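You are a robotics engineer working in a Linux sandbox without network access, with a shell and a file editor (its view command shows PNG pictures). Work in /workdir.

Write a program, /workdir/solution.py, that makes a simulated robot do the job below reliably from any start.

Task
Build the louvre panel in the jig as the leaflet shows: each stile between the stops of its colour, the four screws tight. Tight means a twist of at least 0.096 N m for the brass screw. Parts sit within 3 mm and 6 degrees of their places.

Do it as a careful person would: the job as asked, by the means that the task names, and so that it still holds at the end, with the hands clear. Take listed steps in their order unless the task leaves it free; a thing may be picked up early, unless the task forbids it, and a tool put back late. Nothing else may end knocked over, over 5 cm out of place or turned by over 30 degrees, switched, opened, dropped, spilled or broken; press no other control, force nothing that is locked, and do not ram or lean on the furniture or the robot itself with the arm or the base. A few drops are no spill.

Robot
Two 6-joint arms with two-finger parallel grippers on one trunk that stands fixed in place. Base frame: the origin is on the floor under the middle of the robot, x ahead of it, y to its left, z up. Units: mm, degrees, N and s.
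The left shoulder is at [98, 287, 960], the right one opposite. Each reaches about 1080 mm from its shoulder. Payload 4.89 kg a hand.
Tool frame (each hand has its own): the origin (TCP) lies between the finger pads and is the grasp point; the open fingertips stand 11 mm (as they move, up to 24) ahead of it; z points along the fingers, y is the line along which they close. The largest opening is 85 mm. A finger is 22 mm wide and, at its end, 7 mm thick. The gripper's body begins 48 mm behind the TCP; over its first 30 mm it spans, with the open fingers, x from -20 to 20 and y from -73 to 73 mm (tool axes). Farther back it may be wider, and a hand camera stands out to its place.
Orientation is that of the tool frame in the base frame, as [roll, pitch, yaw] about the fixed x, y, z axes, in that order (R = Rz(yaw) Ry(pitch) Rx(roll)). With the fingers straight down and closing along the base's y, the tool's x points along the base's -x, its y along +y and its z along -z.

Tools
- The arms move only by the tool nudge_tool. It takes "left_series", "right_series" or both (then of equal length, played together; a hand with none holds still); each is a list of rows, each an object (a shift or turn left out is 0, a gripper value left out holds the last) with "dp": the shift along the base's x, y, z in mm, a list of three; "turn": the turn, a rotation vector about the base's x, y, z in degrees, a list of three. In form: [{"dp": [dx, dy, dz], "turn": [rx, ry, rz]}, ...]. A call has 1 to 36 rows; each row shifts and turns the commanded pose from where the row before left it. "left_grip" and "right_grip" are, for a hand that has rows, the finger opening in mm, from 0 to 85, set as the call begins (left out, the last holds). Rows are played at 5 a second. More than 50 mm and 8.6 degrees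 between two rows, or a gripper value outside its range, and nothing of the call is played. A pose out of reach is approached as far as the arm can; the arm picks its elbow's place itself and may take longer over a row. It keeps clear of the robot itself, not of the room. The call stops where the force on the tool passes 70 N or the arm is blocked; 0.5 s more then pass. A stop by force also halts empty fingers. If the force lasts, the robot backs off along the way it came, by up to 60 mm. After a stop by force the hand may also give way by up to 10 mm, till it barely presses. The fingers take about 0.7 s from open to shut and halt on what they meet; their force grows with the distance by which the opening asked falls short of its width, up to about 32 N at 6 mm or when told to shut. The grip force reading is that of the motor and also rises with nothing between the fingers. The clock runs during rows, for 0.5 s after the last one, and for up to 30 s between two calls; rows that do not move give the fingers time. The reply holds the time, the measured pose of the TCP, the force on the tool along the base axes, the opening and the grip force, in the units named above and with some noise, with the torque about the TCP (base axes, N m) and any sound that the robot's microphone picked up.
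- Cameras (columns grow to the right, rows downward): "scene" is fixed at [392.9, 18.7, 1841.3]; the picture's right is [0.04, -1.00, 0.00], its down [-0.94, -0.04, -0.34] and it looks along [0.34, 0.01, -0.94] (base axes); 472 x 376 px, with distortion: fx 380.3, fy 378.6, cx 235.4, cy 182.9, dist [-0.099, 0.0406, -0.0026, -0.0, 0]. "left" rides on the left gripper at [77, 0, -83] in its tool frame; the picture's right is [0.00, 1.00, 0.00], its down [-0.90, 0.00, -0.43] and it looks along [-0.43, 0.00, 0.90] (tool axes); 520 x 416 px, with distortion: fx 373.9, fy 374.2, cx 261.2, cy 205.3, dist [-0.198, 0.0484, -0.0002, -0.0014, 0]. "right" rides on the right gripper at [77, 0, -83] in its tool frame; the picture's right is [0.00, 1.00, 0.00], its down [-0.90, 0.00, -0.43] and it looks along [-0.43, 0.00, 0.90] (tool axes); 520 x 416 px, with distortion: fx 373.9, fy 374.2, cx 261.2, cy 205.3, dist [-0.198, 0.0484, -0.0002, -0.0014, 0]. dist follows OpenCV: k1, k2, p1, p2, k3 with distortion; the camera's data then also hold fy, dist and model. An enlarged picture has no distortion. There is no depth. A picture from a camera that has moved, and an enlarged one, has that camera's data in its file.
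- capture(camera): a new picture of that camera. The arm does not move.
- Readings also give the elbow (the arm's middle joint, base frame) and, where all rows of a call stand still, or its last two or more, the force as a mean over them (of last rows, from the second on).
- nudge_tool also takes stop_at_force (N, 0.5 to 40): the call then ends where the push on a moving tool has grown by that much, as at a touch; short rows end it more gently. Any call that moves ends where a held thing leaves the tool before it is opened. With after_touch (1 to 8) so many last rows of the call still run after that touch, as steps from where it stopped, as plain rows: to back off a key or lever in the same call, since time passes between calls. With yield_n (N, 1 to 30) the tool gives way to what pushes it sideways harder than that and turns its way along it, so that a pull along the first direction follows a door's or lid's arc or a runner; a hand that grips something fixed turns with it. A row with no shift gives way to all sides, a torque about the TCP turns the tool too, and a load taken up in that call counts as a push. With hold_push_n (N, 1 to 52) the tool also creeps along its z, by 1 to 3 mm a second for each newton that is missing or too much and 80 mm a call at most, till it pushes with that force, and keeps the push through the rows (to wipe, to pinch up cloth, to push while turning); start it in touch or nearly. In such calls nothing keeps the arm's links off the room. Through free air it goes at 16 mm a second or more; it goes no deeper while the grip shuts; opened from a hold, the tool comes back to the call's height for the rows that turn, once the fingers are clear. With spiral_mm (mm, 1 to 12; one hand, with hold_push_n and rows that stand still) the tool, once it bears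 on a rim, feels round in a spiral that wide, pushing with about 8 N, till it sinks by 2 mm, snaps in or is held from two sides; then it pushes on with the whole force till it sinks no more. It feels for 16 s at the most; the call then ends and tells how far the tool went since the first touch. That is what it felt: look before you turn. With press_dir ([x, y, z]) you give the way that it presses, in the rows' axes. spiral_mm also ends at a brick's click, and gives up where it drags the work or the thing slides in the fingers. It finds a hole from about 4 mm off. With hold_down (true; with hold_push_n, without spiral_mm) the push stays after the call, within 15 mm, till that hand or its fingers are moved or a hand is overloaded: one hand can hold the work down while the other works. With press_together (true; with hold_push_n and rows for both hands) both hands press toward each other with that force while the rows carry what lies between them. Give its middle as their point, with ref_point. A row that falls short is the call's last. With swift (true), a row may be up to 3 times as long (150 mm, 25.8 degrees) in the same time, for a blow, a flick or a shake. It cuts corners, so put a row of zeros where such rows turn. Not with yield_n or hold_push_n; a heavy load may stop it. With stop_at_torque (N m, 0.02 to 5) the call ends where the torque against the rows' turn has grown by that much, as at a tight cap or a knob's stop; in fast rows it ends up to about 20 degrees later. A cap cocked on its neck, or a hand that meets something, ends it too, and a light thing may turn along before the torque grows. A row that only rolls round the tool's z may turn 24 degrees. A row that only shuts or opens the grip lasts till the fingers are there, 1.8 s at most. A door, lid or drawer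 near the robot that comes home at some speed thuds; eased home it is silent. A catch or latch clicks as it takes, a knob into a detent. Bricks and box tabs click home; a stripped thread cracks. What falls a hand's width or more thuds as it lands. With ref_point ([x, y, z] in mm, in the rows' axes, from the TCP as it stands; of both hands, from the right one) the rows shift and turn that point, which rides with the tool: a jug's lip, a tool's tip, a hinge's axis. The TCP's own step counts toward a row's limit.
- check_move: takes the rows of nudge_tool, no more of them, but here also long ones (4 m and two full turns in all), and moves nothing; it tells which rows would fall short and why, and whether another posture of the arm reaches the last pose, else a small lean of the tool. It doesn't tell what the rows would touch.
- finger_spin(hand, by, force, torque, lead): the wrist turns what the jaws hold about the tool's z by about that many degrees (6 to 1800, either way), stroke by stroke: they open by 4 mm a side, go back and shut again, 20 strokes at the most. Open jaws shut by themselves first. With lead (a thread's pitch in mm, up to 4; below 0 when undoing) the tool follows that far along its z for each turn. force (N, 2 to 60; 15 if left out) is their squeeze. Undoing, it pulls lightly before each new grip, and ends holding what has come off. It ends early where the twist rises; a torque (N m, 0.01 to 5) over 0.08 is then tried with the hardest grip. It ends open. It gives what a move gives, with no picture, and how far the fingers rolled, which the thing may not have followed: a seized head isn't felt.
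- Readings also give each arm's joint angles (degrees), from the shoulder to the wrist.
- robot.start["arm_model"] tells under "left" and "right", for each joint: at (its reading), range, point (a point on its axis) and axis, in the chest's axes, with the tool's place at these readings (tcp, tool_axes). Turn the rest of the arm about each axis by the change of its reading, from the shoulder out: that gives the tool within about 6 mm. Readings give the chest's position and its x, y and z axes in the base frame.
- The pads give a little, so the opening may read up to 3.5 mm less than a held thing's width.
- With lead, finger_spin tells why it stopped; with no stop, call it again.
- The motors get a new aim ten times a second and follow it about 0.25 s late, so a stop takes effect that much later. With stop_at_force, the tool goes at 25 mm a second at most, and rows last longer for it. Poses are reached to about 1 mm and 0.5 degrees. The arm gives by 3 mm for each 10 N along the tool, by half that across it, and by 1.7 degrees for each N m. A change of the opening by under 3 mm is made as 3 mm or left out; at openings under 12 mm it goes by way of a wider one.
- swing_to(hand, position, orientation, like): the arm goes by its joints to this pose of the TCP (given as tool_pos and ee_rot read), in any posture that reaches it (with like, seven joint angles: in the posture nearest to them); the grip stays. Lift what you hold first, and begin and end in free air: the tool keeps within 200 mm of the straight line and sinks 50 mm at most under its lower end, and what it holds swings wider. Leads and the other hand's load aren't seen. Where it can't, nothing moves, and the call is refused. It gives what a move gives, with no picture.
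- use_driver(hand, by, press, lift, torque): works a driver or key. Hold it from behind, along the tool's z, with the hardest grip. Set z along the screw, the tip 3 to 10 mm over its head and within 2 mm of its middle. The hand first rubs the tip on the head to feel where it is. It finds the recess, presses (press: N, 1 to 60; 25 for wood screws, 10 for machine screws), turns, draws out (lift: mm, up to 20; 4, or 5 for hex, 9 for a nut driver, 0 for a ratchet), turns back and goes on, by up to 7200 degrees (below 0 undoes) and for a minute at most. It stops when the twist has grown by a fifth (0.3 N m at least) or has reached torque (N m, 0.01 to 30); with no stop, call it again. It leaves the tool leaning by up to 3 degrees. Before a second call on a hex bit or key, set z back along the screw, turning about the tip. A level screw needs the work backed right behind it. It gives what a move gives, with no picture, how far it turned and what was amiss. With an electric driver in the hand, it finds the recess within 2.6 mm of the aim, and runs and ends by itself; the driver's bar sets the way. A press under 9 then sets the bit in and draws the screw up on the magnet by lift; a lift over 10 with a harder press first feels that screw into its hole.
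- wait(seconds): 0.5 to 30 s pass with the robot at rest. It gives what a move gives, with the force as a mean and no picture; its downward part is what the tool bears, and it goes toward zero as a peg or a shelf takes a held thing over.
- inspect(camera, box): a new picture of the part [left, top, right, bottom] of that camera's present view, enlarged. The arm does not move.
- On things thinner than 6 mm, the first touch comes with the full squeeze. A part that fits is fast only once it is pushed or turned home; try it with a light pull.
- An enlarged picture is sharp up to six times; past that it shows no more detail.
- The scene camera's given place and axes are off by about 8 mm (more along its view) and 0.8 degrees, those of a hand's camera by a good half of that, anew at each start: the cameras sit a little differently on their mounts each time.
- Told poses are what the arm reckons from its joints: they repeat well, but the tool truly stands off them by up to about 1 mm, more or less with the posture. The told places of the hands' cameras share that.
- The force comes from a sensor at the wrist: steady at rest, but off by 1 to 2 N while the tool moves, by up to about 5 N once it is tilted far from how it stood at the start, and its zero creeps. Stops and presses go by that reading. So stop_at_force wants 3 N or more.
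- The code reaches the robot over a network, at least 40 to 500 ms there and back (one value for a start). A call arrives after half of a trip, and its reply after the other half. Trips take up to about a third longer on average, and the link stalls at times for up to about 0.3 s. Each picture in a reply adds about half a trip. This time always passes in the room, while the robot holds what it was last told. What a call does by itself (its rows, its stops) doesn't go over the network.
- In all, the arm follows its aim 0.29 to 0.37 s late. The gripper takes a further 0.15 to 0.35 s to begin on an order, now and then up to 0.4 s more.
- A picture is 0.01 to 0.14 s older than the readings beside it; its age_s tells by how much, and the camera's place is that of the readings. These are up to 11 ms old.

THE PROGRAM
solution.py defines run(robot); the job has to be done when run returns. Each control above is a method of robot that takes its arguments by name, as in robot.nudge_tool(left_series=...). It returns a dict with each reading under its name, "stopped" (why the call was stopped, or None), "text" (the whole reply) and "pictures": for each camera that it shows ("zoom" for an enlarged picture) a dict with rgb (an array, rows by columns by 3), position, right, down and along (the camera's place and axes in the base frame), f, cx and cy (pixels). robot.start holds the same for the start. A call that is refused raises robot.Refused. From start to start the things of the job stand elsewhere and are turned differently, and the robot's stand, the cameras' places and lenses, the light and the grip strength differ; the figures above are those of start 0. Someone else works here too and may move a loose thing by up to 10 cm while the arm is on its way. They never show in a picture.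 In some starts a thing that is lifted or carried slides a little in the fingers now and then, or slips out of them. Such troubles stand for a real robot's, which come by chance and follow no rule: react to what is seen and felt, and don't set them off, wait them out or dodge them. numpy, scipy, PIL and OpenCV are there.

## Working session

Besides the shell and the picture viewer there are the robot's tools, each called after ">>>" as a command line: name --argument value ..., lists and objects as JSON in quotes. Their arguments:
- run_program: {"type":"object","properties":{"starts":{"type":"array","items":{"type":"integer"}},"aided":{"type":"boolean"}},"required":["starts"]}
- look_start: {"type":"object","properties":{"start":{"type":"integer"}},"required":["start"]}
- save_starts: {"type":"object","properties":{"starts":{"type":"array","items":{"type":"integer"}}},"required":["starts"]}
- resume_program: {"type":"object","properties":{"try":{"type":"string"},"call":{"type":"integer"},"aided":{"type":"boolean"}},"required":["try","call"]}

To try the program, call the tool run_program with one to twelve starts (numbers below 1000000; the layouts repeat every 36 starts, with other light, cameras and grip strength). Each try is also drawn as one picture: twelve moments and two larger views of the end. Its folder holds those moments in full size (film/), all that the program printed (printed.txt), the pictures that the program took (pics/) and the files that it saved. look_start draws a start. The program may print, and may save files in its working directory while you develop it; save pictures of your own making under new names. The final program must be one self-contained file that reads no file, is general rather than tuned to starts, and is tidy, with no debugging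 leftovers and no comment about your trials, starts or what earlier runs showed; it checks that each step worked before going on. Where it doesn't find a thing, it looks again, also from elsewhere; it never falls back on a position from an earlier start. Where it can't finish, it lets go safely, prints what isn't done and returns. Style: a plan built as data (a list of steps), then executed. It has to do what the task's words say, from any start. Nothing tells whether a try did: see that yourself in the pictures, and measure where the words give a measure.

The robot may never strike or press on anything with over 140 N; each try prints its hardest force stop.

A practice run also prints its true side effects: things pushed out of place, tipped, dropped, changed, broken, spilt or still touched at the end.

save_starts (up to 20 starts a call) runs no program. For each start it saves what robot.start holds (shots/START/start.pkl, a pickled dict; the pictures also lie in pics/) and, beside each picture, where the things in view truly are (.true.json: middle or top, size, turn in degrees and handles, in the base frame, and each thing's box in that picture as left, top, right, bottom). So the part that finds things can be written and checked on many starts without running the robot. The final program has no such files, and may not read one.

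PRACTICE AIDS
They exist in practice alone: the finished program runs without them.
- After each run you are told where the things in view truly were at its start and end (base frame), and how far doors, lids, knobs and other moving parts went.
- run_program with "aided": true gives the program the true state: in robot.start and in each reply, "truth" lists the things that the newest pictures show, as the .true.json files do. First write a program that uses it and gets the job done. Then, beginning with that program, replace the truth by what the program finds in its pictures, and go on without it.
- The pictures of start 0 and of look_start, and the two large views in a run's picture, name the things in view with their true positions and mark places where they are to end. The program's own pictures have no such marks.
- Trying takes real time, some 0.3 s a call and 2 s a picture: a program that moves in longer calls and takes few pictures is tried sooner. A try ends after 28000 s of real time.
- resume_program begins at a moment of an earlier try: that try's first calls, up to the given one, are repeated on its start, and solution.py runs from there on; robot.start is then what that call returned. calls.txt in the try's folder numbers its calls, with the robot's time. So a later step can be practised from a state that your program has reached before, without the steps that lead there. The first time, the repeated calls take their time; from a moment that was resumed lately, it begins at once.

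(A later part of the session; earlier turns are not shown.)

```bash
cd /workdir && cat src/90_plan.py src/45_hand.py
```

```text
# ---------------------------------------------------------------- the plan

def park_hands(shop):
    shop.park(shop.left)
    shop.park(shop.right)


PLAN = [
    ("find the jig", Shop.set_up),
    ("find the slats, screws and tools", Shop.survey_supplies),
    ("clear the jig", clear_jig),
    ("lay the red stile", fit_woodwork, "red stile", stile_seats, -1),
    ("lay the blue stile", fit_woodwork, "blue stile", stile_seats, 1),
    ("fit the left rail", fit_woodwork, "rail 1", rail_seats, 1),
    ("fit the right rail", fit_woodwork, "rail 2", rail_seats, -1),
    *((f"slide in {name}", fit_slat, name, y, 15 if y > -80 else 9) for name, y in zip(SLATS, range(80, -81, -32))),
    ("lay the far bead", fit_woodwork, "bead 1", bead_seats, 1),
    ("lay the near bead", fit_woodwork, "bead 2", bead_seats, -1),
    *((f"stand {name} in its hole", fit_screw, name, *corner) for name, corner in zip(SCREWS, itertools.product((1, -1), (-1, 1)))),
    *((f"tighten {name}", tighten, name) for name in SCREWS),
    ("put the driver back", put_driver_back),
    ("clear the hands", park_hands),
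]
TRIES = 8


def back_off(shop):
    """After a trouble: checks what the hands hold, and raises those that are close to something."""
    for hand in (shop.left, shop.right):
        hand.rest()
        hand.aim = hand.pose
        if not hand.held and hand.room([hand.pose], 85.0)[0] < 10:
            hand.line(moved(hand.aim, 45 * way_out(hand.aim)), 15, stop_at_force=15)


def attempt(shop, title, action, *details):
    """Does a step, trying again after a trouble. Tells whether it is done."""
    shop.world.snags.clear()
    for shop.tries in range(TRIES):
        try:
            if shop.tries:
                back_off(shop)
            action(shop, *details)
            return True
        except (Trouble, shop.robot.Refused) as trouble:
            print(f"{title}: {trouble}")
            note("TROUBLE", title, trouble, shop.left.reply["stopped"], shop.right.reply["stopped"])  # dev
    return False


def let_go(shop):
    """Lowers what the hands still hold until it rests on something, and releases it."""
    for hand in (shop.left, shop.right):
        if hand.held == "driver":
            put_driver_back(shop)
        elif hand.held:
            hand.slide((0, 0, BENCH - hand.pose[2, 3]), 4.0)
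            leave(hand)
    park_hands(shop)


def run(robot):
    shop = Shop(robot)
    for number, step in enumerate(PLAN):
        if not attempt(shop, *step):
            attempt(shop, "let go", let_go)
            print("Not done: " + "; ".join(title for title, *_ in PLAN[number:]))
            return
    print("The panel is built.")


# ---------------------------------------------------------------- a hand and its camera

NO_WAY = 100.0  # the price of a pose that the hand cannot take


class Trouble(Exception):
    """Something did not go as planned; the step looks again and tries anew."""


class NoWay(Trouble):
    """A hand finds no free way to a pose, and so has not moved."""


class Hand:
    def __init__(self, robot, side, world):
        self.robot, self.side, self.world = robot, side, world
        self.other = None
        self.mount = np.eye(4)  # how far the camera is off its told place
        self.tint = np.ones(3)  # the gains that take out its colour cast
        self.jig = None  # the jig's pose as this hand sees it
        self.held = None  # the name of what the hand holds
        self.load = None  # its shape, and its pose in the tool frame
        self.random = np.random.default_rng(0)
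        self.read(robot.start)
        self.aim = self.pose  # the commanded pose

    def read(self, reply):
        self.pose = shift(*reply[f"{self.side}_tool_pos"])
        self.pose[:3, :3] = Rotation.from_euler("xyz", reply[f"{self.side}_ee_rot"], degrees=True).as_matrix()
        self.gap = float(reply[f"{self.side}_finger_gap"])
        self.force = np.array(reply.get(f"{self.side}_mean force", reply[f"{self.side}_ft_force"]), float)
        self.torque = np.array(reply[f"{self.side}_torque"], float)
        self.reply = reply

    # ---- moving

    def play(self, poses, grip=None, **options):
        """Runs through these poses, one a row. Tells whether a force stopped it."""
        for first in range(0, len(poses), 36):
            rows = []
            for T in poses[first:first + 36]:
                dp, dr = difference(self.aim, T)
                rows.append({"dp": dp.tolist(), "turn": dr.tolist()})
                self.aim = T
            if grip is not None:
                options[f"{self.side}_grip"] = float(grip)
            self.read(self.robot.nudge_tool(**{f"{self.side}_series": rows}, **options))
            stopped = self.reply["stopped"]
            if stopped or "hold_push_n" in options or distance(self.aim, self.pose)[0] > 12:
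                self.aim = self.pose
            [note("LEANT", key, self.pose) for key in self.reply if "leant" in key]  # dev
            if "left the tool" in str(stopped):
                self.rest(1.0)
            self.mind_load()
            if stopped:
                return True
        return False

    def line(self, goal, step=30.0, **options):
        return self.play(between(self.aim, goal, step, 6.0), **options)

    def feel(self, goal, force, step=4.0, **options):
        """Goes slowly toward the goal. Tells whether it met something."""
        return self.line(goal, step, stop_at_force=force, **options)

    def rest(self, seconds=0.5):
        self.read(self.robot.wait(seconds=seconds))
        self.mind_load()

    def mind_load(self):
        """Raises Trouble if the fingers have shut on nothing where they held something."""
        if self.held and self.gap < 2.5:
            name, self.world.lost[self.held] = self.held, self.pose @ self.load[1]
            self.held = self.load = None
            raise Trouble(f"the {name} has slipped out of the {self.side} hand")

    def grip(self, opening):
        self.play([self.aim] * 3, opening)

    def release(self, opening):
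        self.grip(opening)
        self.held = self.load = None

    def settle(self, goal):
        """The arm takes aims in steps of 1 mm and 0.5 degrees. Goes to the step nearest to the goal."""
        for _ in range(3):
            dp, dr = difference(self.pose, goal)
            dp, dr = np.round(dp) * (np.abs(dp) > 0.62), np.round(2 * dr) / 2 * (np.abs(dr) > 0.32)
            if not dp.any() and not dr.any():
                break
            if self.line(moved(self.aim, dp, dr), 5):
                raise Trouble(f"the {self.side} hand met something")

    def slide(self, dp, force, step=4.0):
        """Goes slowly by whole millimetres. Tells whether it met something."""
        return self.feel(moved(self.aim, np.round(dp)), force, step)

    # ---- planning

    def balls(self, joints, gap, load):
        poses, arm = arm_at(self.side, joints)
        hand = hand_balls(gap)
        if load is not None:
            hand = np.vstack([hand, np.c_[apply(load[1], load[0].skin), np.zeros(len(load[0].skin))]])
        return (spread_out(poses, hand[:, :3]), hand[:, 3]), (arm, ARM_RADII)

    def room_at(self, joints, gap=None, load=None, skip=(), floor=0.0):
        """The least gap to anything at each set of joint angles; far below zero if out of reach."""
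        room, gap = np.full(len(joints), -99.0), self.gap if gap is None else gap
        rows = np.all((joints > JOINT_LOW) & (joints < joint_high(gap)), 1)
        if not rows.any():
            return room
        things = self.world.things(skip)
        if self.other.load and not {"other hand", "other load"} & set(skip):
            things.append((self.other.load[0], self.other.pose @ self.other.load[1]))
        groups = self.balls(joints[rows], gap, load)
        room[rows] = np.min([gaps_to(points, radii, things, floor) for points, radii in groups], 0)
        if "other hand" not in skip:
            theirs = self.other.balls(joints_for(self.other.side, self.other.pose), self.other.gap, None)
            for (points, radii), (spots, sizes) in itertools.product(groups, theirs):
                big, large = radii > 10, sizes > 10
                apart = np.linalg.norm(points[:, big, None] - spots[:, None, large], axis=3)
                room[rows] = np.minimum(room[rows], (apart - radii[big, None] - sizes[large]).min((1, 2)) - 5)
        return room

    def room(self, poses, gap=None, load=None, skip=(), floor=0.0):
        return self.room_at(joints_for(self.side, poses), gap, load, skip, floor)

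    def price(self, poses, gap, skip=(), rise=60.0, floor=0.0):
        """What speaks against each pose: little room at it or above it, or an arm at full stretch."""
        skip = (*skip, "other hand")
        room = np.minimum(*(self.room(shift(z=z) @ poses, gap, None, skip, floor) for z in (0, rise)))
        stretch = np.maximum(25 - joints_for(self.side, poses)[:, 2], 0) / 4
        return stretch + 4 * np.clip(2 - room, 0, 3) + 0.3 * np.clip(8 - room, 0, 6) + NO_WAY * (room < -0.5)

    def route(self, goal, gap):
        """Joint angles along a free way to the goal. If need be, trees of waypoints grow from both ends until they meet."""
        start, end = joints_for(self.side, [self.aim, goal])
        start = np.clip(start, JOINT_LOW + 0.1, joint_high(gap) - 0.1)
        ends, margin = self.room_at(np.array([start, end]), gap, self.load), 14.0

        def straight(a, b):
            return np.linspace(a, b, int(sweep_of(b - a)) + 2)

        def advance(a, b):
            """The last spot that keeps the margin on the straight way from a to b; b itself if all of them do."""
            way = straight(a, b)
            need = np.min([room - 1 + 1.5 * sweep_of(way - spot) for spot, room in zip((start, end), ends)], 0)
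            blocked = self.room_at(way, gap, self.load) < np.minimum(need, margin)
            return way[max(blocked.argmax() - 2, 0)] if blocked.any() else b

        def shortened(stops):
            skip = next((k for k in range(len(stops) - 1, 1, -1) if advance(stops[0], stops[k]) is stops[k]), 1)
            way = straight(stops[0], stops[skip])
            return way if skip == len(stops) - 1 else np.vstack([way, shortened(stops[skip:])])

        if advance(start, end) is end:
            return straight(start, end)
        trees = [[start]], [[end]]
        for attempt in range(300 if ends[1] > -3 else 0):
            wild, margin = min(1.0, attempt / 60), 14.0 if attempt < 120 else 8.0
            share = self.random.choice([0.0, 0.5, 1.0, self.random.random()])
            base = arm_at(self.side, start + share * (end - start))[0][0]
            lift = [-self.random.uniform(0, 30 + 220 * wild), self.random.normal(0, 90 * wild),
                    self.random.uniform(20, 70 + 130 * wild)]
            via = joints_for(self.side, moved(base, lift, self.random.normal(0, 12 * wild, 3)))[0]
            for tree in trees:
                branch = min(tree, key=lambda stops: sweep_of(via - stops[-1]) + 4 * len(stops))
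                tree.append([*branch, advance(branch[-1], via)])
            ahead, behind = trees[0][-1], trees[1][-1][::-1]
            if advance(ahead[-1], behind[0]) is behind[0]:
                return shortened(ahead + behind)
        raise NoWay(f"no free way for the {self.side} hand")

    def travel(self, goal, grip=None):
        """Goes to the goal by a free way, easing in and out."""
        if distance(self.aim, self.pose)[0] > 2.5:
            self.aim = self.pose
        if grip is not None and grip < self.gap - 3:
            self.grip(grip)
        gap = self.gap if grip is None else grip
        if max(distance(self.aim, goal)) < 0.1 and abs(gap - self.gap) < 3:
            return
        start, joints = self.aim, self.route(goal, gap)
        poses = arm_at(self.side, joints)[0]
        step, angle = (32.0, 6.0) if self.load else (42.0, 7.5)
        moves = np.array([distance(a, b) for a, b in zip(poses, poses[1:])]) / [step, angle]
        narrow = self.room_at(joints[1:], gap, self.load) < 13
        run = np.r_[0, np.cumsum(moves.max(1) * (1 + narrow) + 1e-6)]
        speeds = np.r_[0.35, 0.7, np.ones(max(0, int(np.ceil(run[-1] - 2.1)))), 0.7, 0.35]
        marks = np.cumsum(speeds) * run[-1] / speeds.sum()
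        rows = arm_at(self.side, np.stack([np.interp(marks, run, q) for q in joints.T], 1))[0]
        rows = between(self.aim, rows[0], 45, 8) + list(rows[1:-1]) + [goal]
        if self.play(rows, grip) or distance(self.pose, goal)[0] > 5:
            reached = np.argmin([sum(distance(self.pose, T)) for T in rows])
            self.aim, back = self.pose, [start, *rows][reached::-1][:4]
            self.play(between(self.aim, back[0], 30, 6) + back[1:])
            raise Trouble(f"the {self.side} hand was held up on its way")

    def travel_to_any(self, goals, grip=None):
        """Goes to the first of these poses that a free way leads to."""
        for goal in goals:
            with contextlib.suppress(NoWay):
                return self.travel(goal, grip)
        raise NoWay(f"the {self.side} hand finds no place to go to")

    # ---- looking

    def view(self, picture):
        view = View(picture, self.gap, self.mount, self.tint)
        if self.load:
            view.blinds.append((self.load[0], view.tool @ self.load[1]))
        return view

    def look(self):
        self.rest()
        return self.view(self.robot.capture(camera=self.side)["pictures"][self.side])

    def lookouts(self, target, far, yaw, tilt, turns):
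        """Free tool poses that put the target in the picture's clear part, those nearest the wish first."""
        options, clear = [], unit([0.42 if self.load else 0.0, -0.08, 1])
        for dy, dt, scale in itertools.product(turns, (0, 8, 16, 26, 36, 46, -12, -24, -36), (1.0, 0.85, 1.2, 1.5)):
            camera = turn(z=yaw + dy) @ turn(y=25.48 - tilt - dt) @ FINGERS_DOWN @ LENS
            camera[:3, 3] = target - camera[:3, :3] @ clear * far * scale
            cost = abs((dy + 90) % 180 - 90) / 3 + abs(yaw + dy) / 30 + abs(dt) + 60 * abs(scale - 1)
            options.append((cost + 40 * (dt < 0) + 25 * (dt > 40 or scale > 1.3), camera @ inverse(LENS)))
        poses = np.array([T for _, T in sorted(options, key=lambda option: option[0])])
        return poses[self.room(poses, 85.0, self.load) > 14]

    def look_at(self, target, far, yaw=0.0, tilt=20.0, turns=(0, -20, 20, -40, 40), grip=85.0, patch=()):
        """A view of the target, in which nothing known hides those points of the patch round it that show from above."""
        points, things = np.reshape(patch, (-1, 3)) + target, self.world.things()
        points = points[~hidden(np.add(target, (0, 0, 1e4)), points, things, 0.0)]
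        poses = (T for T in self.lookouts(np.asarray(target, float), far, yaw, tilt, turns)
                 if not hidden((T @ LENS)[:3, 3], points, things, 0.0).any())
        self.travel_to_any(itertools.islice(poses, 0, 25, 5), None if self.load else grip)
        return self.look()


class World:
    """Where the things are, as far as is known."""

    def __init__(self):
        self.shapes, self.poses = {}, {}
        self.lost = {}  # where things were last seen that have fallen or are not found
        self.snags = []  # the tool poses at which a thing could not be taken
        self.put("bench", Shape([], [[(560, 1500), (-900, 900), (BENCH - 50, BENCH)]]), np.eye(4))

    def put(self, name, shape, T):
        self.shapes[name], self.poses[name] = shape, T

    def drop(self, name):
        self.poses.pop(name, None)

    def refit(self, name, views, slack):
        """Brings a thing's pose up to date. Tells whether it is still about where it was."""
        shape = self.shapes[name]
        fit = Fit(shape, self.poses[name], views, slack, self.things(skip=(name,)))
        note("refit", name, fit.share, fit.support, fit.pose, np.r_[difference(self.poses[name], fit.pose)])  # dev
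        brass = shape is SCREW and fit.share > 0.3 and brassiness(views[0], fit.pose, 0) > 0.6  # in dim light, a screw's edges fade
        if not brass and (fit.share < 0.55 or (fit.share < 0.8 and fit.support < 0.35)):
            return False
        self.poses[name] = fit.pose
        for floor in (BENCH, PLATE):
            z = floor - shape.low[:, 2].min()
            if abs(fit.pose[2, 3] - z) < 2.5 and tilt_of(fit.pose) < 1.0 and shape.size[2] > 12:
                self.poses[name] = flat(*fit.pose[:2, 3], z, yaw_of(fit.pose))
        return True

    def qualms(self, poses):
        """What speaks against each tool pose for being like one that has failed."""
        offs = [inverse(snag) @ poses for snag in self.snags]
        return sum(8 * (np.linalg.norm(off[:, :3, 3], axis=1) < 15) * (1 + (np.trace(off, 0, 1, 2) > 3.95)) for off in offs)

    def things(self, skip=()):
        return [(self.shapes[name], T) for name, T in self.poses.items() if name not in skip]

    def on_bench(self):
        """The things whose true shapes are known."""
        return self.things(skip=("bench", "leaflet", "wall", "tools"))
```

```bash
cd /workdir && cat src/50_shop.py src/70_screws.py
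```

```text
# ---------------------------------------------------------------- getting to know the bench

WOODWORK = ["red stile", "blue stile", "rail 1", "rail 2", "bead 1", "bead 2"]
SLATS = [f"slat {k}" for k in range(1, 7)]
RIGHT_SIDE = [(20, -20), (20, -290), (20, -540)]  # the spots that show the jig and the bench to its right
GLANCES = [(0, 0), (70, 90), (-70, -90), (-70, 110), (90, -70)]  # where a search looks instead, try by try


class Shop:
    """The two hands and what they know of the bench."""

    def __init__(self, robot):
        self.robot, self.world = robot, World()
        self.left, self.right = Hand(robot, "left", self.world), Hand(robot, "right", self.world)
        self.left.other, self.right.other = self.right, self.left
        self.seated = set()  # the names of the parts that are in their places
        self.misses = {}  # how far a part was off its place the last time
        self.jig_cleared = False  # whether the jig's plate may serve to lay a part on for a while
        self.block_in_use = True  # whether screws are left in the screw block
        self.driver_yaw = 0.0  # how the driver is turned when it stands square in its block
        self.tries = 0  # how often the present step has failed

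    def spot(self, x, y, z=0.0):
        """A point given in the jig's frame."""
        return apply(self.right.jig, (x, y, z))

    def park(self, hand):
        hand.travel(shift(520, 400 * SIDE[hand.side], 1080) @ FINGERS_DOWN, None if hand.load else 85.0)

    def set_up(self):
        """Finds the jig and calibrates both hand cameras on it."""
        world = self.world
        world.put("unknown", block((700, 1500), (-900, 900), (BENCH, BENCH + 260)), np.eye(4))
        self.park(self.left)
        for centre in ((800, 0), (800, -200), (800, 150), (700, 0)):
            share, jig, _ = find_jig(self.right.look_at((*centre, PLATE), 420), centre)
            if share > 0.6:
                break
        else:
            raise Trouble("the jig is not to be seen")
        self.right.jig = jig
        world.put("unknown", block((-250, 600), (-900, 900), (0, 55)), jig)
        world.put("jig", JIG, jig)
        world.put("wall", block((-900, 700), (670, 900), (-800, 1000)), jig)
        world.put("leaflet", block((150, 500), (-330, 330), (0, 260)), jig)
        world.put("tools", block((-150, 200), (430, 620), (0, 220)), jig)
        for hand in (self.right, self.left):
            self.calibrate(hand)
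            self.park(hand)
        world.put("jig", JIG, self.right.jig)
        world.drop("unknown")
        views = [self.left.look_at(self.spot(120, 250), 400), self.right.look_at(self.spot(120, -130), 400)]
        (score, foot), = Plan(views, 0, self.spot(250, 0), (200, 450)).scan(LEAFLET_FOOT, range(-40, 41, 2), 1)
        note("leaflet", score, foot)  # dev
        if score > 0.6:
            world.put("leaflet", block((-3, 150), (-216, 216), (0, 335)), foot @ turn(y=35))

    def calibrate(self, hand):
        jig, pictures, hand.tint = self.right.jig, [], np.ones(3)
        for x, y, yaw, far, gap in ((0, 0, 0, 350, 85), (-20, 110, -60, 260, 35), (-20, -110, -60, 260, 55),
                                    (-20, -110, 60, 260, 20), (-20, 110, 60, 260, 45)):
            pictures.append(hand.look_at(apply(jig, (x, y, 10)), far, yaw, grip=gap))
        _, jig, along = fit_jig(pictures[0], jig)
        for view in pictures:
            view.pose = view.told @ shift(z=along)
        hand.mount, hand.jig, quality = calibrate(pictures, jig)
        note("calibrated", hand.side, hand.mount, hand.jig, quality)  # dev
        if quality < 0.75:
            raise Trouble(f"the {hand.side} camera does not agree with the jig")
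        hand.tint = tint_from(pictures[0], hand.jig)

    def overview(self, hand, spots, far=420):
        """Views of these spots of the bench; each new try looks from a little elsewhere."""
        self.park(hand.other)
        dx, dy = GLANCES[self.tries % len(GLANCES)]
        views = [hand.look_at(self.spot(x + dx, min(y + dy, 480)), far) for x, y in spots]
        [keep("survey", view) for view in views]  # dev
        return views

    def search(self, names, views, centre, half):
        """Finds anew those of the named things that are neither in their places nor in a hand."""
        world = self.world
        loose = [name for name in names if name not in {*self.seated, self.left.held, self.right.held}]
        last = {name: world.poses.pop(name, world.lost.get(name)) for name in loose if name in {*world.poses, *world.lost}}
        for kind, group in itertools.groupby(loose, kind_of):
            group, others = list(group), world.on_bench()
            found = kind.search(views, self.spot(*centre), half, others, len(group), [last[n] for n in group if n in last])
            moves = [[min(distance(last[name], T)[0], 150) if name in last else 150 + rank for T in found]
                     for rank, name in enumerate(group)]
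            for row, column in zip(*linear_sum_assignment(moves)):
                world.put(group[row], kind.shape, found[column])
                note("found", group[row], found[column])  # dev
        world.lost.update({name: T for name, T in last.items() if name not in world.poses})

    def survey_woodwork(self):
        views = self.overview(self.right, RIGHT_SIDE)
        self.search(WOODWORK, views, (40, -260), (300, 500))
        return views

    def survey_supplies(self):
        """Finds what stands to the left of the jig: the drivers in their block, the slats, the screw block."""
        world = self.world
        views = self.overview(self.left, [(0, 290), (90, 460)])
        if self.left.held != "driver":
            views.append(self.left.look_at(self.spot(60, 500, 200), 300, tilt=25))
            self.search(["driver"], views, (50, 480), (240, 200))
        if "driver" in world.poses:
            top = world.poses["driver"]
            guesses = [flat(*top[:2, 3], BENCH, yaw_of(top) + yaw) @ shift(-HOLDER) for yaw in (0, 180)]
            fit = max((Fit(TOOL_BLOCK, T, views, (5, 5, 0, 0, 0, 12), [(DRIVER, top)]) for T in guesses), key=lambda fit: fit.share)
            note("tool block", fit.share, fit.pose)  # dev
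            if fit.share > 0.55:
                world.drop("tools")
                world.put("tool block", TOOL_BLOCK, fit.pose)
                world.put("hand driver", block((-17, 17), (-17, 17), (70, 197)), fit.pose @ shift(-HOLDER))
        self.search([*SLATS, "comb", "screw block"], views, (50, 390), (330, 240))
        if "comb" not in world.poses and all(name in world.poses and name not in self.seated for name in SLATS):
            middle = np.mean([world.poses[name][:2, 3] for name in SLATS], 0)
            world.put("comb", COMB, flat(*middle, BENCH, yaw_of(world.poses[SLATS[0]]) + 90))
        return views

    def hunt(self, hand, name, overview):
        """Finds a part that may have fallen and lie anyhow: where it was last, else where its colour shows."""
        world, shape = self.world, kind_of(name).shape
        hue, family = ("white", SLATS) if name in SLATS else ("brown", WOODWORK)
        last = [T for T in (world.poses.pop(name, None), world.lost.get(name)) if T is not None]
        alike = [(world.shapes[other], world.poses[other]) for other in family if other in world.poses]
        plan = Plan(overview, 20, self.spot(20, 200 * SIDE[hand.side]), (240, 460), 4.0, alike)
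        patches = plan.scan(outline(hue, 130, 12, 16), range(0, 180, 10), 2, 100.0)
        searched = []
        for T in [*last, *(T for score, T in patches if score > 0.2)]:
            centre = np.r_[T[:2, 3], BENCH + 30]
            if all(np.linalg.norm(centre - spot) > 70 for spot in searched):
                searched.append(centre)
                views = [hand.look_at(centre, 340, heading(hand.side, centre) + yaw, 24) for yaw in (-50, 0, 50)]
                pose = find_fallen(shape, hue, views, centre, world.on_bench(), alike)
                [keep("hunt " + name, view, T=pose, centre=centre, world=dict(world.poses)) for view in views]  # dev
                note("HUNT", name, centre, pose)  # dev
                if pose is not None:
                    world.lost[name] = pose
                    return world.put(name, shape, pose)
        raise Trouble(f"the {name} is not to be seen")

    def locate(self, hand, name, survey):
        """The pose of a loose part, from a close look at it."""
        world, kind = self.world, kind_of(name)
        if self.tries or name not in world.poses:
            overview = survey()
            if name not in world.poses or name in world.lost or self.tries > 2:
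                self.hunt(hand, name, overview)
        T = world.poses[name]
        yaw = (yaw_of(T) + 90 * (1 + (name in WOODWORK))) % 180 - 90
        view = hand.look_at(T[:3, 3], 260, yaw, 15, (0, 180, -180, -30, 30, -60, 60, -90, 90))
        keep("pre " + name, view, T=T)  # dev
        if not world.refit(name, [view], kind.slack):
            raise Trouble(f"the {name} is not where it was")
        T = world.poses[name]
        if kind.shape in (BEAD, SLAT) and T[2, 2] < 0:
            T = T @ turn(x=180)
        world.poses[name] = bead_way_round(T, view) if kind.shape is BEAD else T
        return world.poses[name]

    def free_spots(self, length, width):
        """Poses where a bar of this size has room, the handiest first: on the jig's plate, else on the bench."""
        jig = self.right.jig
        patch = np.array([*itertools.product(np.linspace(-0.5, 0.5, 24) * (length + 16), np.linspace(-0.5, 0.5, 6) * (width + 26), [0])])

        def roomy(spots):
            room = gaps_to(spread_out(shift(z=9) @ spots, patch), np.zeros(len(patch)), self.world.on_bench())
            order = np.argsort(np.abs(spots[:, 0, 3] - jig[0, 3] + 10) / 40 - np.minimum(room, 9))
            return spots[order][room[order] > 1]

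        spots = roomy(np.array([jig @ flat(x, y, 0, 90) for x in (0, -20, 20, 40) for y in (0, -20)]))
        if self.jig_cleared and len(spots):
            return spots
        plan = Plan(self.overview(self.right, RIGHT_SIDE), 0, self.spot(20, -300), (320, 480), 3.0)
        spots = np.array([jig @ flat(x, y, BENCH - PLATE, yaw)
                          for x in range(-140, 201, 17) for y in range(-600, -190, 17) for yaw in range(0, 180, 15)])
        return roomy(spots[plan.at("green", spread_out(spots, patch)).mean(1) > 0.93])


# ---------------------------------------------------------------- screws
# The left hand stands each screw in its hole, holding it by the head.

SCREWS = [f"screw {k}" for k in range(1, 5)]
BEAD_TOP = PLATE + 44
STARTED, DRIVEN = BEAD_TOP + 3, BEAD_TOP - 8  # the height of a screw's middle, stood in its hole and tight
LYING_SLACK = (0, 1.5, 1.5, 5, 0, 0)
SCREW_SPOTS = [(120, 230), (150, 420), (-40, 260), (-40, 450), (220, 120), (0, 0), (-60, -200)]  # where to look for loose ones


def head_grasp(lean):
    """The tool's pose in a standing screw's frame, with the head just inside the pads' ends."""
    return shift(z=10) @ turn(y=-lean) @ FINGERS_DOWN @ shift(-3, 0, 4.5 - fingertip(9))


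def lying_grasp(yaw, tilt, aside=0):
    """(cost, width, grasp) for a lying screw, with the pads' lowest corner on the bench.

    At yaw 0 or 180 the pads meet the sides of the head, at 90 or 270 the screw's two ends; else they turn it as they close."""
    askew = abs((yaw + 90) % 180 - 90)
    x, height, width = (9.9, 4.65, 9.0) if askew < 8 else (0.0, 3.4, 18.0 if askew < 28 else 24.0)
    sin, cos = abs(np.sin(np.radians(tilt))), np.cos(np.radians(tilt))
    inset = np.clip(0.35 * height / max(sin, 0.01), height / (sin + cos), 11)
    depth = (height - inset * sin) / cos
    anchor = turn(y=-83) @ shift(x, 0, height - 3.4) @ turn(z=yaw) @ shift(-aside * np.sign(tilt)) @ turn(y=-tilt)
    grasp = anchor @ FINGERS_DOWN @ shift(np.sign(tilt) * (inset - 11), 0, depth - fingertip(width))
    return abs(tilt) / 10 + aside + np.interp(askew, (0, 5, 45, 70, 90), (0, 1, 5, 10, 3)), width, grasp


def on_its_head(T):
    return T[2, 2] < -0.5


def facing(point, z, turns):
    """Upright poses over a point, turned by these angles from the left arm's heading."""
    return [flat(*point[:2], z, heading("left", point) + yaw) for yaw in turns]


def look_down_at(shop, point, far):
    """A close view of a point on top of something, from wherever the left hand has a free sight of it."""
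    turns = (0, -20, 20, -40, 40, -70, 70, -110, 110, -150, 150)
    return shop.left.look_at(point, far, heading("left", point), 10, turns, patch=[edge[0] for edge in circle(0, 0, 3, 7)])


def block_seats(world):
    return [world.poses["screw block"] @ shift(x, 0, 16) for x in (-75, -25, 25, 75) if "screw block" in world.poses]


def covers_block(view, T):
    """How much of the place of a screw's head looks unlike the block's wood round it: from 0 to 1."""
    head = [(x, y, 11) for x in range(-3, 4) for y in range(-3, 4) if np.hypot(x, y) < 3.7]
    head, wood = (view.sample(view.project(apply(T, points))[None])[0] + 8 for points in (head, [a for a, _ in circle(0, 0, -1, 12)]))
    return np.mean(np.abs(np.log(head / np.median(wood, 0))).max(1) > 0.2)


def standing_screws(shop):
    world = shop.world
    if "screw block" not in world.poses:
        return []
    view = shop.left.look_at(apply(world.poses["screw block"], (0, 0, 15)), 220, tilt=20)
    keep("block", view)  # dev
    if not world.refit("screw block", [view], (4, 4, 0, 0, 0, 2)):
        raise Trouble("the screw block is not where it was")
    note("standing", np.array([covers_block(view, T) for T in block_seats(world)]))  # dev
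    return [facing(T[:3, 3], BENCH + 16, [0])[0] for T in block_seats(world) if covers_block(view, T) > 0.45]


def brassiness(view, T, low=-10):
    """How much the view shows the colour of brass where a screw's head, and its shank down to low, would be: from 0 to 1."""
    points = [*itertools.product((-2.5, 0, 2.5), (-2.5, 0, 2.5), [10]), *itertools.product([0], [0], range(low, 8, 2))]
    r, g, b = view.sample(view.project(apply(T, points))[None])[0].T + 8
    return np.mean(ramp(r * b / (g * g), 0.85, 0.55) * (r > 1.02 * g))


def loose_screws(shop, view, centre, reach, count):
    """(merit, pose) for what looks like a screw round a point, lying or on its head, on the bench or on something; the best first."""
    kind, things = KINDS["screw"], shop.world.on_bench()
    known = [(shop.world.shapes[name], T) for name, T in shop.world.poses.items() if name in ("leaflet", "driver", *SLATS, *SCREWS)]
    known += [(SCREW, T) for T in block_seats(shop.world) if shop.block_in_use]
    found = []
    for score, T in kind.guesses([view], centre, (reach, reach), count, known, Relief(things, centre, reach)):
        way = view.pose[:3, 3] - T[:3, 3]
        on_head = shift(*T[:3, 3] + 8.6 * way / way[2]) @ turn(x=180)
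        fits = [kind.fit(T, [view], things), Fit(SCREW, on_head, [view], (8, 8, 0, 0, 0, 0), things)] if score > 0.2 else []
        found += [(fit.share + fit.support + brassiness(view, fit.pose), fit.pose) for fit in fits]
    return sorted(found, key=lambda pair: -pair[0])


def screw_near(shop, point):
    """The pose of the loose screw within a few cm of a point, from close by; None if there is none."""
    view = look_down_at(shop, point, 170)
    keep("lying", view)  # dev
    found = loose_screws(shop, view, point, 44, 5)
    note("lying", *[np.r_[merit, T[:3, 3].round()] for merit, T in found[:3]])  # dev
    return next((T for merit, T in found if merit > 2.0), None)


def likely_places(shop, name):
    """Yields points where a loose screw may lie: where it was last, then what overviews of the bench show."""
    last, checked = [np.r_[T[:2, 3], BENCH] for T in [shop.world.lost.get(name)] if T is not None], []
    yield from (point + (0, 0, Relief(shop.world.on_bench(), point, 10, 10)(point) - BENCH + 3) for point in last)
    for x, y in [*(apply(inverse(shop.right.jig), point)[:2] for point in last), *SCREW_SPOTS]:
        with contextlib.suppress(NoWay):
            view, = shop.overview(shop.left, [(x, y)], 300)
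            found = loose_screws(shop, view, shop.spot(x, y), 220, 16)
            note("loose", *[np.r_[merit, T[:3, 3].round()] for merit, T in found[:4]])  # dev
            for merit, T in found[:6]:
                if merit > 1.6 and all(np.linalg.norm(T[:3, 3] - point) > 15 for point in checked):
                    checked.append(T[:3, 3])
                    yield T[:3, 3]


def find_screw(shop, name):
    for point in likely_places(shop, name):
        with contextlib.suppress(NoWay):
            T = screw_near(shop, point)
            if T is not None:
                return T
    raise Trouble("no screw is to be seen")


def screw_rests(shop):
    """Poses for a screw on the free bench and what speaks against each, the best first: they let it be taken by its head."""
    spots = np.array([shop.spot(x, y, BENCH - PLATE) for x in range(-120, 181, 20) for y in range(190, 581, 30)])
    room = gaps_to(spots[:, None], np.zeros(1), shop.world.things(), BENCH + 1)
    spots, room = spots[room > 20], room[room > 20]
    rests = np.array([flat(*spot, yaw) @ KINDS["screw"].rest for spot in spots for yaw in range(0, 360, 15)])
    slanting, steep = (np.minimum(shop.left.price(rests @ lying_grasp(0, tilt)[2], 19.0, (), 30.0, BENCH + 1), 20).reshape(len(spots), -1)
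                       for tilt in (-60, 0))
    costs = slanting + (np.roll(slanting, 1, 1) + np.roll(slanting, -1, 1)) / 4
    costs = (costs + 0.3 * steep.mean(1)[:, None] + 0.1 * np.maximum(50 - room, 0)[:, None]).ravel()
    return rests[np.argsort(costs)], np.sort(costs)


def sweep_screw(shop, name):
    """With the shut fingertips, tips a screw off its head, or sweeps one that allows no grip into the open. Tells where to."""
    hand, world = shop.left, shop.world
    tall = on_its_head(world.poses[name])
    spot = world.poses[name][:3, 3] - (0, 0, 12 if tall else 3.4)
    tools = np.array([turn(z=heading("left", spot) + yaw) @ turn(y=-lean) @ turn(z=spin) @ FINGERS_DOWN @ shift(z=-fingertip(0))
                      for yaw in (-50, 0, 50) for lean in (8, 20, 32, 44) for spin in range(0, 360, 30)])
    tools[:, 2, 3] -= spread_out(tools, np.array([*itertools.product((-11, 11), (-7, 7), [fingertip(0)])]))[:, :, 2].min(1)
    options = []
    for yaw, aside in itertools.product(range(0, 360, 15), (0, -6, 6)):
        way, middle = turn(z=yaw)[:3, 0], spot + aside * turn(z=yaw)[:3, 1]
        room = gaps_to((spot + 40 * way)[None, None], np.zeros(1), world.things(skip=(name,)), spot[2] + 1)[0]
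        x, y, _ = apply(inverse(hand.jig), spot + 40 * way)
        if room > 10 and x > -150 and (abs(x) > 90 or abs(y) > 120):  # neither off the bench nor in among the slats
            costs = np.max([hand.price(shift(*middle + far * way) @ tools, 0.0, (name,), 25.0, spot[2] + 1)
                            for far in range(-26, 27, 13)], 0)
            costs += way @ unit(spot - shoulder("left")) * 4 + max(30 - room, 0) / 3 + abs(aside) * (0.2 + np.abs(tools[:, :3, 0] @ way))
            starts = shift(*middle - 26 * way) @ tools
            costs += world.qualms(starts) + spread_out(tools, np.array([(0, 0, fingertip(0))]))[:, 0, 2] / 2
            options.append((costs.min(), starts[costs.argmin()], way))
    cost, start, way = min(options, key=lambda option: option[0], default=(NO_WAY, None, None))
    note("SWEEP", cost, start, way)  # dev
    if cost > 0.9 * NO_WAY:
        raise Trouble("the screw lies where the fingers cannot get at it")
    hand.travel(above(start, 25), 0.0)
    if not hand.slide((0, 0, -21), 5.0):
        hand.slide((0, 0, -7), 3.0, 1.0)
    if tall:
        hand.line(above(hand.aim, 13), 7)
    if hand.slide((36 if tall else 52) * way + (0, 0, 1), 8.0, 2.0) or hand.pose[2, 3] > start[2, 3] + 3:
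        world.snags.append(start)
    hand.line(above(hand.aim, 25), 8)
    world.lost[name] = shift(*(15 if tall else 30) * way) @ world.poses.pop(name)
    return world.lost[name][:3, 3]


def lay_handy(shop, name):
    """Lays a screw that cannot be taken by its head where it can, or at least nearer to that. Tells where it lies."""
    hand, (rests, costs) = shop.left, screw_rests(shop)
    if hand.held != name:
        square = [lying_grasp(yaw, tilt) for yaw in range(0, 360, 90) for tilt in range(-60, 45, 4)]
        anyhow = [lying_grasp(yaw, tilt, aside) for yaw in range(0, 360, 5) for tilt in range(-60, 45, 4) for aside in (0, 3.5)]
        choice = (choose_grasp(hand, name, square, rests[costs < costs[0] + 8][:12], 30.0, limit=14)
                  or choose_grasp(hand, name, anyhow, (), 30.0, limit=20))
        if choice is None:
            return sweep_screw(shop, name)
        take(hand, name, choice, LYING_SLACK, 30.0, touch=True)
    set_down(hand, rests[np.argsort(costs + hand.price(rests @ inverse(hand.load[1]), hand.gap + 6, floor=BENCH + 1))])
    shop.world.lost[name] = shop.world.poses.pop(name)
    return shop.world.lost[name][:3, 3]


def held_by_head(hand):
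    return hand.load[1][2, 2] < -0.75 and 7 < hand.gap < 11


def pick_screw(shop, name, seats):
    hand, world = shop.left, shop.world
    for other in set(SCREWS) - shop.seated:
        world.drop(other)
    if shop.tries or not {"comb", "screw block"} <= set(world.poses):
        shop.survey_supplies()
    if (shop.block_in_use or shop.tries) and (name not in world.lost or shop.tries > 2):
        standing = standing_screws(shop)
        shop.block_in_use = len(standing) > 0
        options = [(abs(lean - 15) / 8 + abs(yaw) / 30, 9.0, turn(z=yaw) @ head_grasp(lean))
                   for lean in (0, 10, 16, 22, 28, 33, 37) for yaw in (0, -25, 25, -50, 50, -75, 75)]
        for T in standing:
            world.put(name, SCREW, T)
            choice = choose_grasp(hand, name, options, seats, 30.0)
            if choice is not None:
                return take(hand, name, choice, (2, 2, 0, 1, 1, 0), 30.0)
        world.drop(name)
    T = find_screw(shop, name)
    options = [((60 - tilt) / 4, *lying_grasp(0, -tilt)[1:]) for tilt in (60, 56, 52, 48)]
    for limit in (18 if shop.tries % 2 else NO_WAY, *[NO_WAY] * 4):  # every other try, it rather moves a screw out of a tight spot
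        world.put(name, SCREW, T)
        choice = None if on_its_head(T) else choose_grasp(hand, name, options, seats, 30.0, limit=limit)
        if choice is not None:
            return take(hand, name, choice, LYING_SLACK, 30.0, touch=True)
        T = screw_near(shop, sweep_screw(shop, name) if on_its_head(T) else lay_handy(shop, name))
        if T is None:
            break
    raise Trouble("the screw does not lie where it can be taken")


def find_hole(view, place):
    """The middle of the screw hole near its place, or None if it does not show."""
    keep("hole", view)  # dev
    spots = place + np.dstack([*np.mgrid[-7:7.1:0.5, -7:7.1:0.5], np.zeros((29, 29))])
    light = cv2.GaussianBlur(view.sample(view.project(spots)).sum(2), (0, 0), 3)
    fit = Fit(HOLE, shift(*spots.reshape(-1, 3)[light.argmin()]), [view], (1, 1, 0, 0, 0, 0))
    note("hole", fit.share, light.min() / np.median(light), fit.pose[:3, 3] - place)  # dev
    return fit.pose[:3, 3] if fit.share > 0.6 and light.min() < 0.55 * np.median(light) else None


def stands_in_hole(shop, name, view, hole):
    """Whether a screw shows standing in a hole, by its outline and its colour. If so, it counts as seated."""
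    fit = Fit(SCREW, facing(hole, STARTED, [0])[0], [view], (1.5, 1.5, 1, 2, 2, 0), shop.world.things(skip=(name,)))
    brass = brassiness(view, fit.pose, 0)
    note("STANDS", name, fit.share, brass, fit.pose[:3, 3] - (*hole[:2], STARTED), tilt_of(fit.pose))  # dev
    shows = fit.share > 0.2 and brass > 0.15 and fit.share + brass > 0.75
    if not shows or fit.pose[2, 3] > STARTED + 4 or np.linalg.norm(fit.pose[:2, 3] - hole[:2]) > 3.5:
        return False
    shop.world.put(name, SCREW, facing(fit.pose[:3, 3], STARTED, [0])[0])
    shop.seated.add(name)
    return True


def straighten_bead(shop, side):
    """Pushes a bead that has swung inboard back against the jig's outer stops, with the right hand's shut fingertips."""
    hand, leans = shop.right, np.array([0, 6, 12, 16])
    shop.park(shop.left)
    poses = np.array([hand.jig @ shift(48 * side, 0, 37.5 + 0.2 * lean) @ turn(0.5 * lean, -0.87 * lean) @ turn(z=90)
                      @ FINGERS_DOWN @ shift(z=-fingertip(0)) for lean in leans])
    start = poses[np.argmin(leans / 3 + hand.price(shift(21 * side, 0, 12) @ poses, 0.0))]
    hand.travel(above(start, 25), 0.0)
    hand.settle(above(start, 25))
    if not hand.slide((0, 0, -25), 3.0, 2.0):
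        hand.slide((21 * side, 0, 0), 4.0, 1.0)
        note("straightened", hand.force, np.r_[difference(start, hand.pose)])  # dev
        hand.line(moved(hand.aim, (-4 * side, 0, 0)), 4)
    hand.line(above(hand.aim, 25), 12)
    shop.park(hand)


def fit_screw(shop, name, side, end):
    hand = shop.left
    shop.park(shop.right)
    if hand.held and not held_by_head(hand):
        lay_handy(shop, name)
    place = apply(hand.jig, (95 * side, HOLE_X * end, 44))
    view = look_down_at(shop, place, 160)
    if shop.tries and not hand.held and stands_in_hole(shop, name, view, place):
        return
    hole = find_hole(view, place)
    if hole is None or abs(hole[0] - place[0]) > 2.2:
        straighten_bead(shop, side)
        hole = None
    if not hand.held:
        pick_screw(shop, name, facing(place, STARTED, range(-45, 46, 15)))
    if hole is None:
        hole = find_hole(look_down_at(shop, place, 160), place)
    if hole is None:
        raise Trouble("the screw hole is not to be seen")
    seats = facing(hole, STARTED, range(-45, 46, 15))
    seat = seats[best_seat(hand, [above(seat, 1) for seat in seats], 30.0)]
    hover = above(seat, 21) @ inverse(hand.load[1])
    beside = moved(hover, shop.spot(104 * side, 150, 52) - place)  # the way along the bead keeps the screw off the open slats
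    if hand.room([beside], load=hand.load)[0] > 14:
        hand.travel(beside)
    hand.travel(hover)
    for dx, dy in WIDE_SEARCH:
        view = hand.look()
        check_load(hand, view, (0.5, 0.4, 0.8, 3, 6, 0))
        seen = find_hole(view, hole)  # seen in one picture, the hole and the screw share most of the camera's error
        goal = moved(seat @ shift(dx, dy), 0 if seen is None else 0.7 * (seen - hole)) @ inverse(hand.load[1])
        hand.settle(above(goal, 14))
        hand.slide((0, 0, -15), 3.5, 1.0)
        short = hand.pose[2, 3] - goal[2, 3]
        note("screw down", dx, dy, hand.force, np.r_[difference(goal, hand.pose)])  # dev
        if short < 3.5:
            break
        hand.line(above(hand.aim, 21 - short), 6)
    else:
        raise Trouble("the screw does not enter its hole")
    leave(hand, 30.0)
    shop.world.lost[name] = shop.world.poses.pop(name)
    view = hand.look()
    keep("stood", view)  # dev
    if not stands_in_hole(shop, name, view, hole):
        raise Trouble("the screw does not stand in its hole")
```

```bash
cd /workdir && cat l.sh w.sh z.sh x.sh rr.py r.sh; cat devlib.py; ls runs | tail -20
```

```text
#!/bin/sh
# l.sh RUN PATTERN [width]: filtered log
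for d in $(ls -d /workdir/runs/$1*); do echo "== $(basename $d)"; sed 's/  */ /g;s/\[ /[/g' $d/printed.txt | grep -E "$2" | cut -c1-${3:-140}; done
#!/bin/sh
# w.sh RUN FROM TO [pattern] [width]: log lines between two call numbers
sed 's/  */ /g;s/\[ /[/g' /workdir/runs/$1*/printed.txt | awk -F'[][ ]' -v a=$2 -v b=$3 '/^\[/ && $2>=a && $2<=b' | grep -E "${4:-.}" | cut -c1-${5:-170}
#!/bin/sh
# python from stdin with sv2.py (replay/check/world/pmap over the survey runs)
cd /workdir; (echo "exec(open('/workdir/sv2.py').read())"; cat) > /workdir/_z.py; OMP_NUM_THREADS=1 OPENBLAS_NUM_THREADS=1 python3 _z.py
#!/bin/sh
# runs python from stdin with the dev helpers
cd /workdir; (echo "from dev import *"; cat) > /workdir/_x.py; python3 _x.py
"rr.py 'RUN:FIRST:LAST ...' [extra]: one dev build that serves several resumes (chosen by the clock)"
import sys,glob,pickle,os
out=[]
for a in sys.argv[1].split():
    run,first,last=a.split(':');d=glob.glob('/workdir/runs/*%s'%run if 'start' in run else '/workdir/runs/%s*'%run)[-1];f='%s/ck_%02d.pkl'%(d,int(first))
    n=pickle.load(open(f,'rb'))['calls'];t=[float(l.split()[1]) for l in open(d+'/calls.txt') if l.split()[0]==str(n)][0]
    out.append((t,f,int(first)%50,int(last)));print(os.path.basename(d),n,t)
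open('/tmp/t.py','w').write('RESUMES=%r\n%s\n'%(out,sys.argv[2] if len(sys.argv)>2 else ''));os.system('cd /workdir;./mk.sh /tmp/t.py')
#!/bin/sh
# r.sh RUN STEP [extra python]: dev build that resumes RUN before plan step STEP; prints the call number. r.sh - : full dev build
cd /workdir
if [ "$1" = "-" ]; then echo "$2" > /tmp/t.py; else
f=$(ls /workdir/runs/$1*/ck_$(printf %02d $2).pkl | tail -1)
printf "RESUME=('$f',$2)\n$3\n" > /tmp/t.py
python3 -c "import pickle;print('$f',pickle.load(open('$f','rb'))['calls'])"; fi
./mk.sh /tmp/t.py


import pickle,time,traceback,os
np.set_printoptions(precision=2,suppress=True,linewidth=200)
CALLS=[0];CLOCK=[0];LOG=[]
class Spy:
    def __init__(s,r): s._r=r;s.start=r.start;s.Refused=r.Refused;s.truth=r.start.get('truth')
    def __getattr__(s,n):
        f=getattr(s._r,n)
        def g(**k):
            r=f(**k);CALLS[0]+=1;CLOCK[0]=r.get('clock',CLOCK[0])
            if r.get('truth'): s.truth=r['truth']
            if n=='nudge_tool': open('replies.txt','a').write('[%d] %s | %s\n'%(CALLS[0],{a:(len(b) if 'series' in a else b) for a,b in k.items()},str(r.get('text')).replace('\n',' ; ')))
            for key in r:
                if 'sound' in key or 'heard' in key: note('SOUND',r[key])
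            if r.get('stopped') and 'stop_at_force' not in k: note('STOP',n,r['stopped'])
            return r
        return g
SPY=[]
def note(*a):
    if a[0]=='TROUBLE': SPY[0].capture(camera='scene')
    print('[%d %.0f]'%(CALLS[0],CLOCK[0]),*[pp(x) for x in a])
def pp(x):
    if isinstance(x,np.ndarray) and x.shape==(4,4): return '<%s r%s>'%(x[:3,3].round(1),Rotation.from_matrix(x[:3,:3]).as_euler('xyz',degrees=True).round(1))
    if isinstance(x,(float,np.floating)): return '%.2f'%x
    return x
def keep(tag,view,**k):
    v=View.__new__(View);v.__dict__.update(view.__dict__);v.rgb=np.clip(view.rgb,0,255).astype(np.uint8);v.smooth=None
    v.blinds=[(s.__dict__,T) for s,T in view.blinds]
    pickle.dump((v.__dict__,k),open('v%04d_%s_%d.pkl'%(CALLS[0],tag.replace(' ','_'),len(LOG)),'wb'));LOG.append(0)
def named(s):
    for k,v in [*globals().items(),*(('STILE["%s"]'%k,v) for k,v in STILE.items())]:
        if v is s: return k
    return s.__dict__
def unnamed(v):
    if isinstance(v,str): return eval(v)
    s=Shape.__new__(Shape);s.__dict__.update(v);return s
def checkpoint(job,tag):
    d=dict(calls=CALLS[0],poses=job.world.poses,lost=job.world.lost,shapes={k:named(v) for k,v in job.world.shapes.items()},
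        hands={h.side:dict(mount=h.mount,tint=h.tint,aim=h.aim,jig=h.jig,held=h.held,pose=h.pose,gap=h.gap,load=h.load and (named(h.load[0]),h.load[1])) for h in(job.left,job.right)},
        job={k:v for k,v in job.__dict__.items() if k not in('robot','world','left','right')})
    pickle.dump(d,open('ck_%s.pkl'%tag,'wb'))
def restore(job,path):
    d=pickle.load(open(path,'rb'));CALLS[0]=d['calls'];job.world.poses=d['poses'];job.world.lost=d.get('lost',{});job.jig_cleared=True
    for k,v in d['shapes'].items(): job.world.shapes[k]=unnamed(v)
    for h in(job.left,job.right):
        h.__dict__.update(d['hands'][h.side])
        if h.load: h.load=unnamed(h.load[0]),h.load[1]
    job.__dict__.update(d['job'])
def run(robot):
    SPY.append(Spy(robot));shop=Shop(SPY[0]);first=0;t0=time.process_time()
    global LAST
    if RESUMES:
        _,path,first,LAST=min(RESUMES,key=lambda r:abs(r[0]-robot.start['clock']));restore(shop,path);note('resumed',path)
    if RESUME: restore(shop,RESUME[0]);first=RESUME[1]
    try:
        for number,step in list(enumerate(PLAN))[first:LAST]:
            if number in SKIP: continue
            STEP[0]=number;ok=attempt(shop,*step)
            if not ok:
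                note('FAILED',number,step[0])
                if not GO_ON or number<5 or shop.left.held or shop.right.held: break
                shop.world.drop(step[2] if len(step)>2 else '')
            shop.right.rest();checkpoint(shop,'%02d'%(number+1));note('DONE',number,step[0],'tries',shop.tries,'cpu',time.process_time()-t0)
        else: note('ALL DONE')
    except Exception: traceback.print_exc(file=__import__('sys').stdout)
    print(' '*3000)
STEP=[0];DROPS={};RNG=np.random.default_rng(1)
_play=Hand.play
def chaos_play(self,poses,grip=None,**k):
    "dev only: lets the load fall during a travel. DROPS: step -> list of (travel count with load, share of the way)"
    todo=DROPS.get(STEP[0])
    if todo and self.held and not k and sys._getframe(1).f_code.co_name=='travel' and len(poses)>3:
        n,share=todo[0]
        if n>0: todo[0]=(n-1,share)
        else:
            todo.pop(0);c=max(2,int(len(poses)*share));held=self.held
            if c>2: _play(self,poses[:c-2])
            self.held=None;_play(self,poses[c-2:c+1],self.gap+16);note('CHAOS drop',held,self.pose@self.load[1]);_play(self,[self.aim]*2);_play(self,[self.aim]*5,0);self.held=held
            self.mind_load();return True
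    return _play(self,poses,grip,**k)
Hand.play=chaos_play
import sys
RESUMES=();RESUME=None;LAST=99;SKIP=();GO_ON=False
057_start209
057_start210
057_start211
057_start214
057_start215
058_start180
059_start209
060_start180
061_start300
061_start301
061_start302
061_start303
061_start304
061_start305
061_start306
061_start307
061_start308
061_start309
061_start310
061_start311
```

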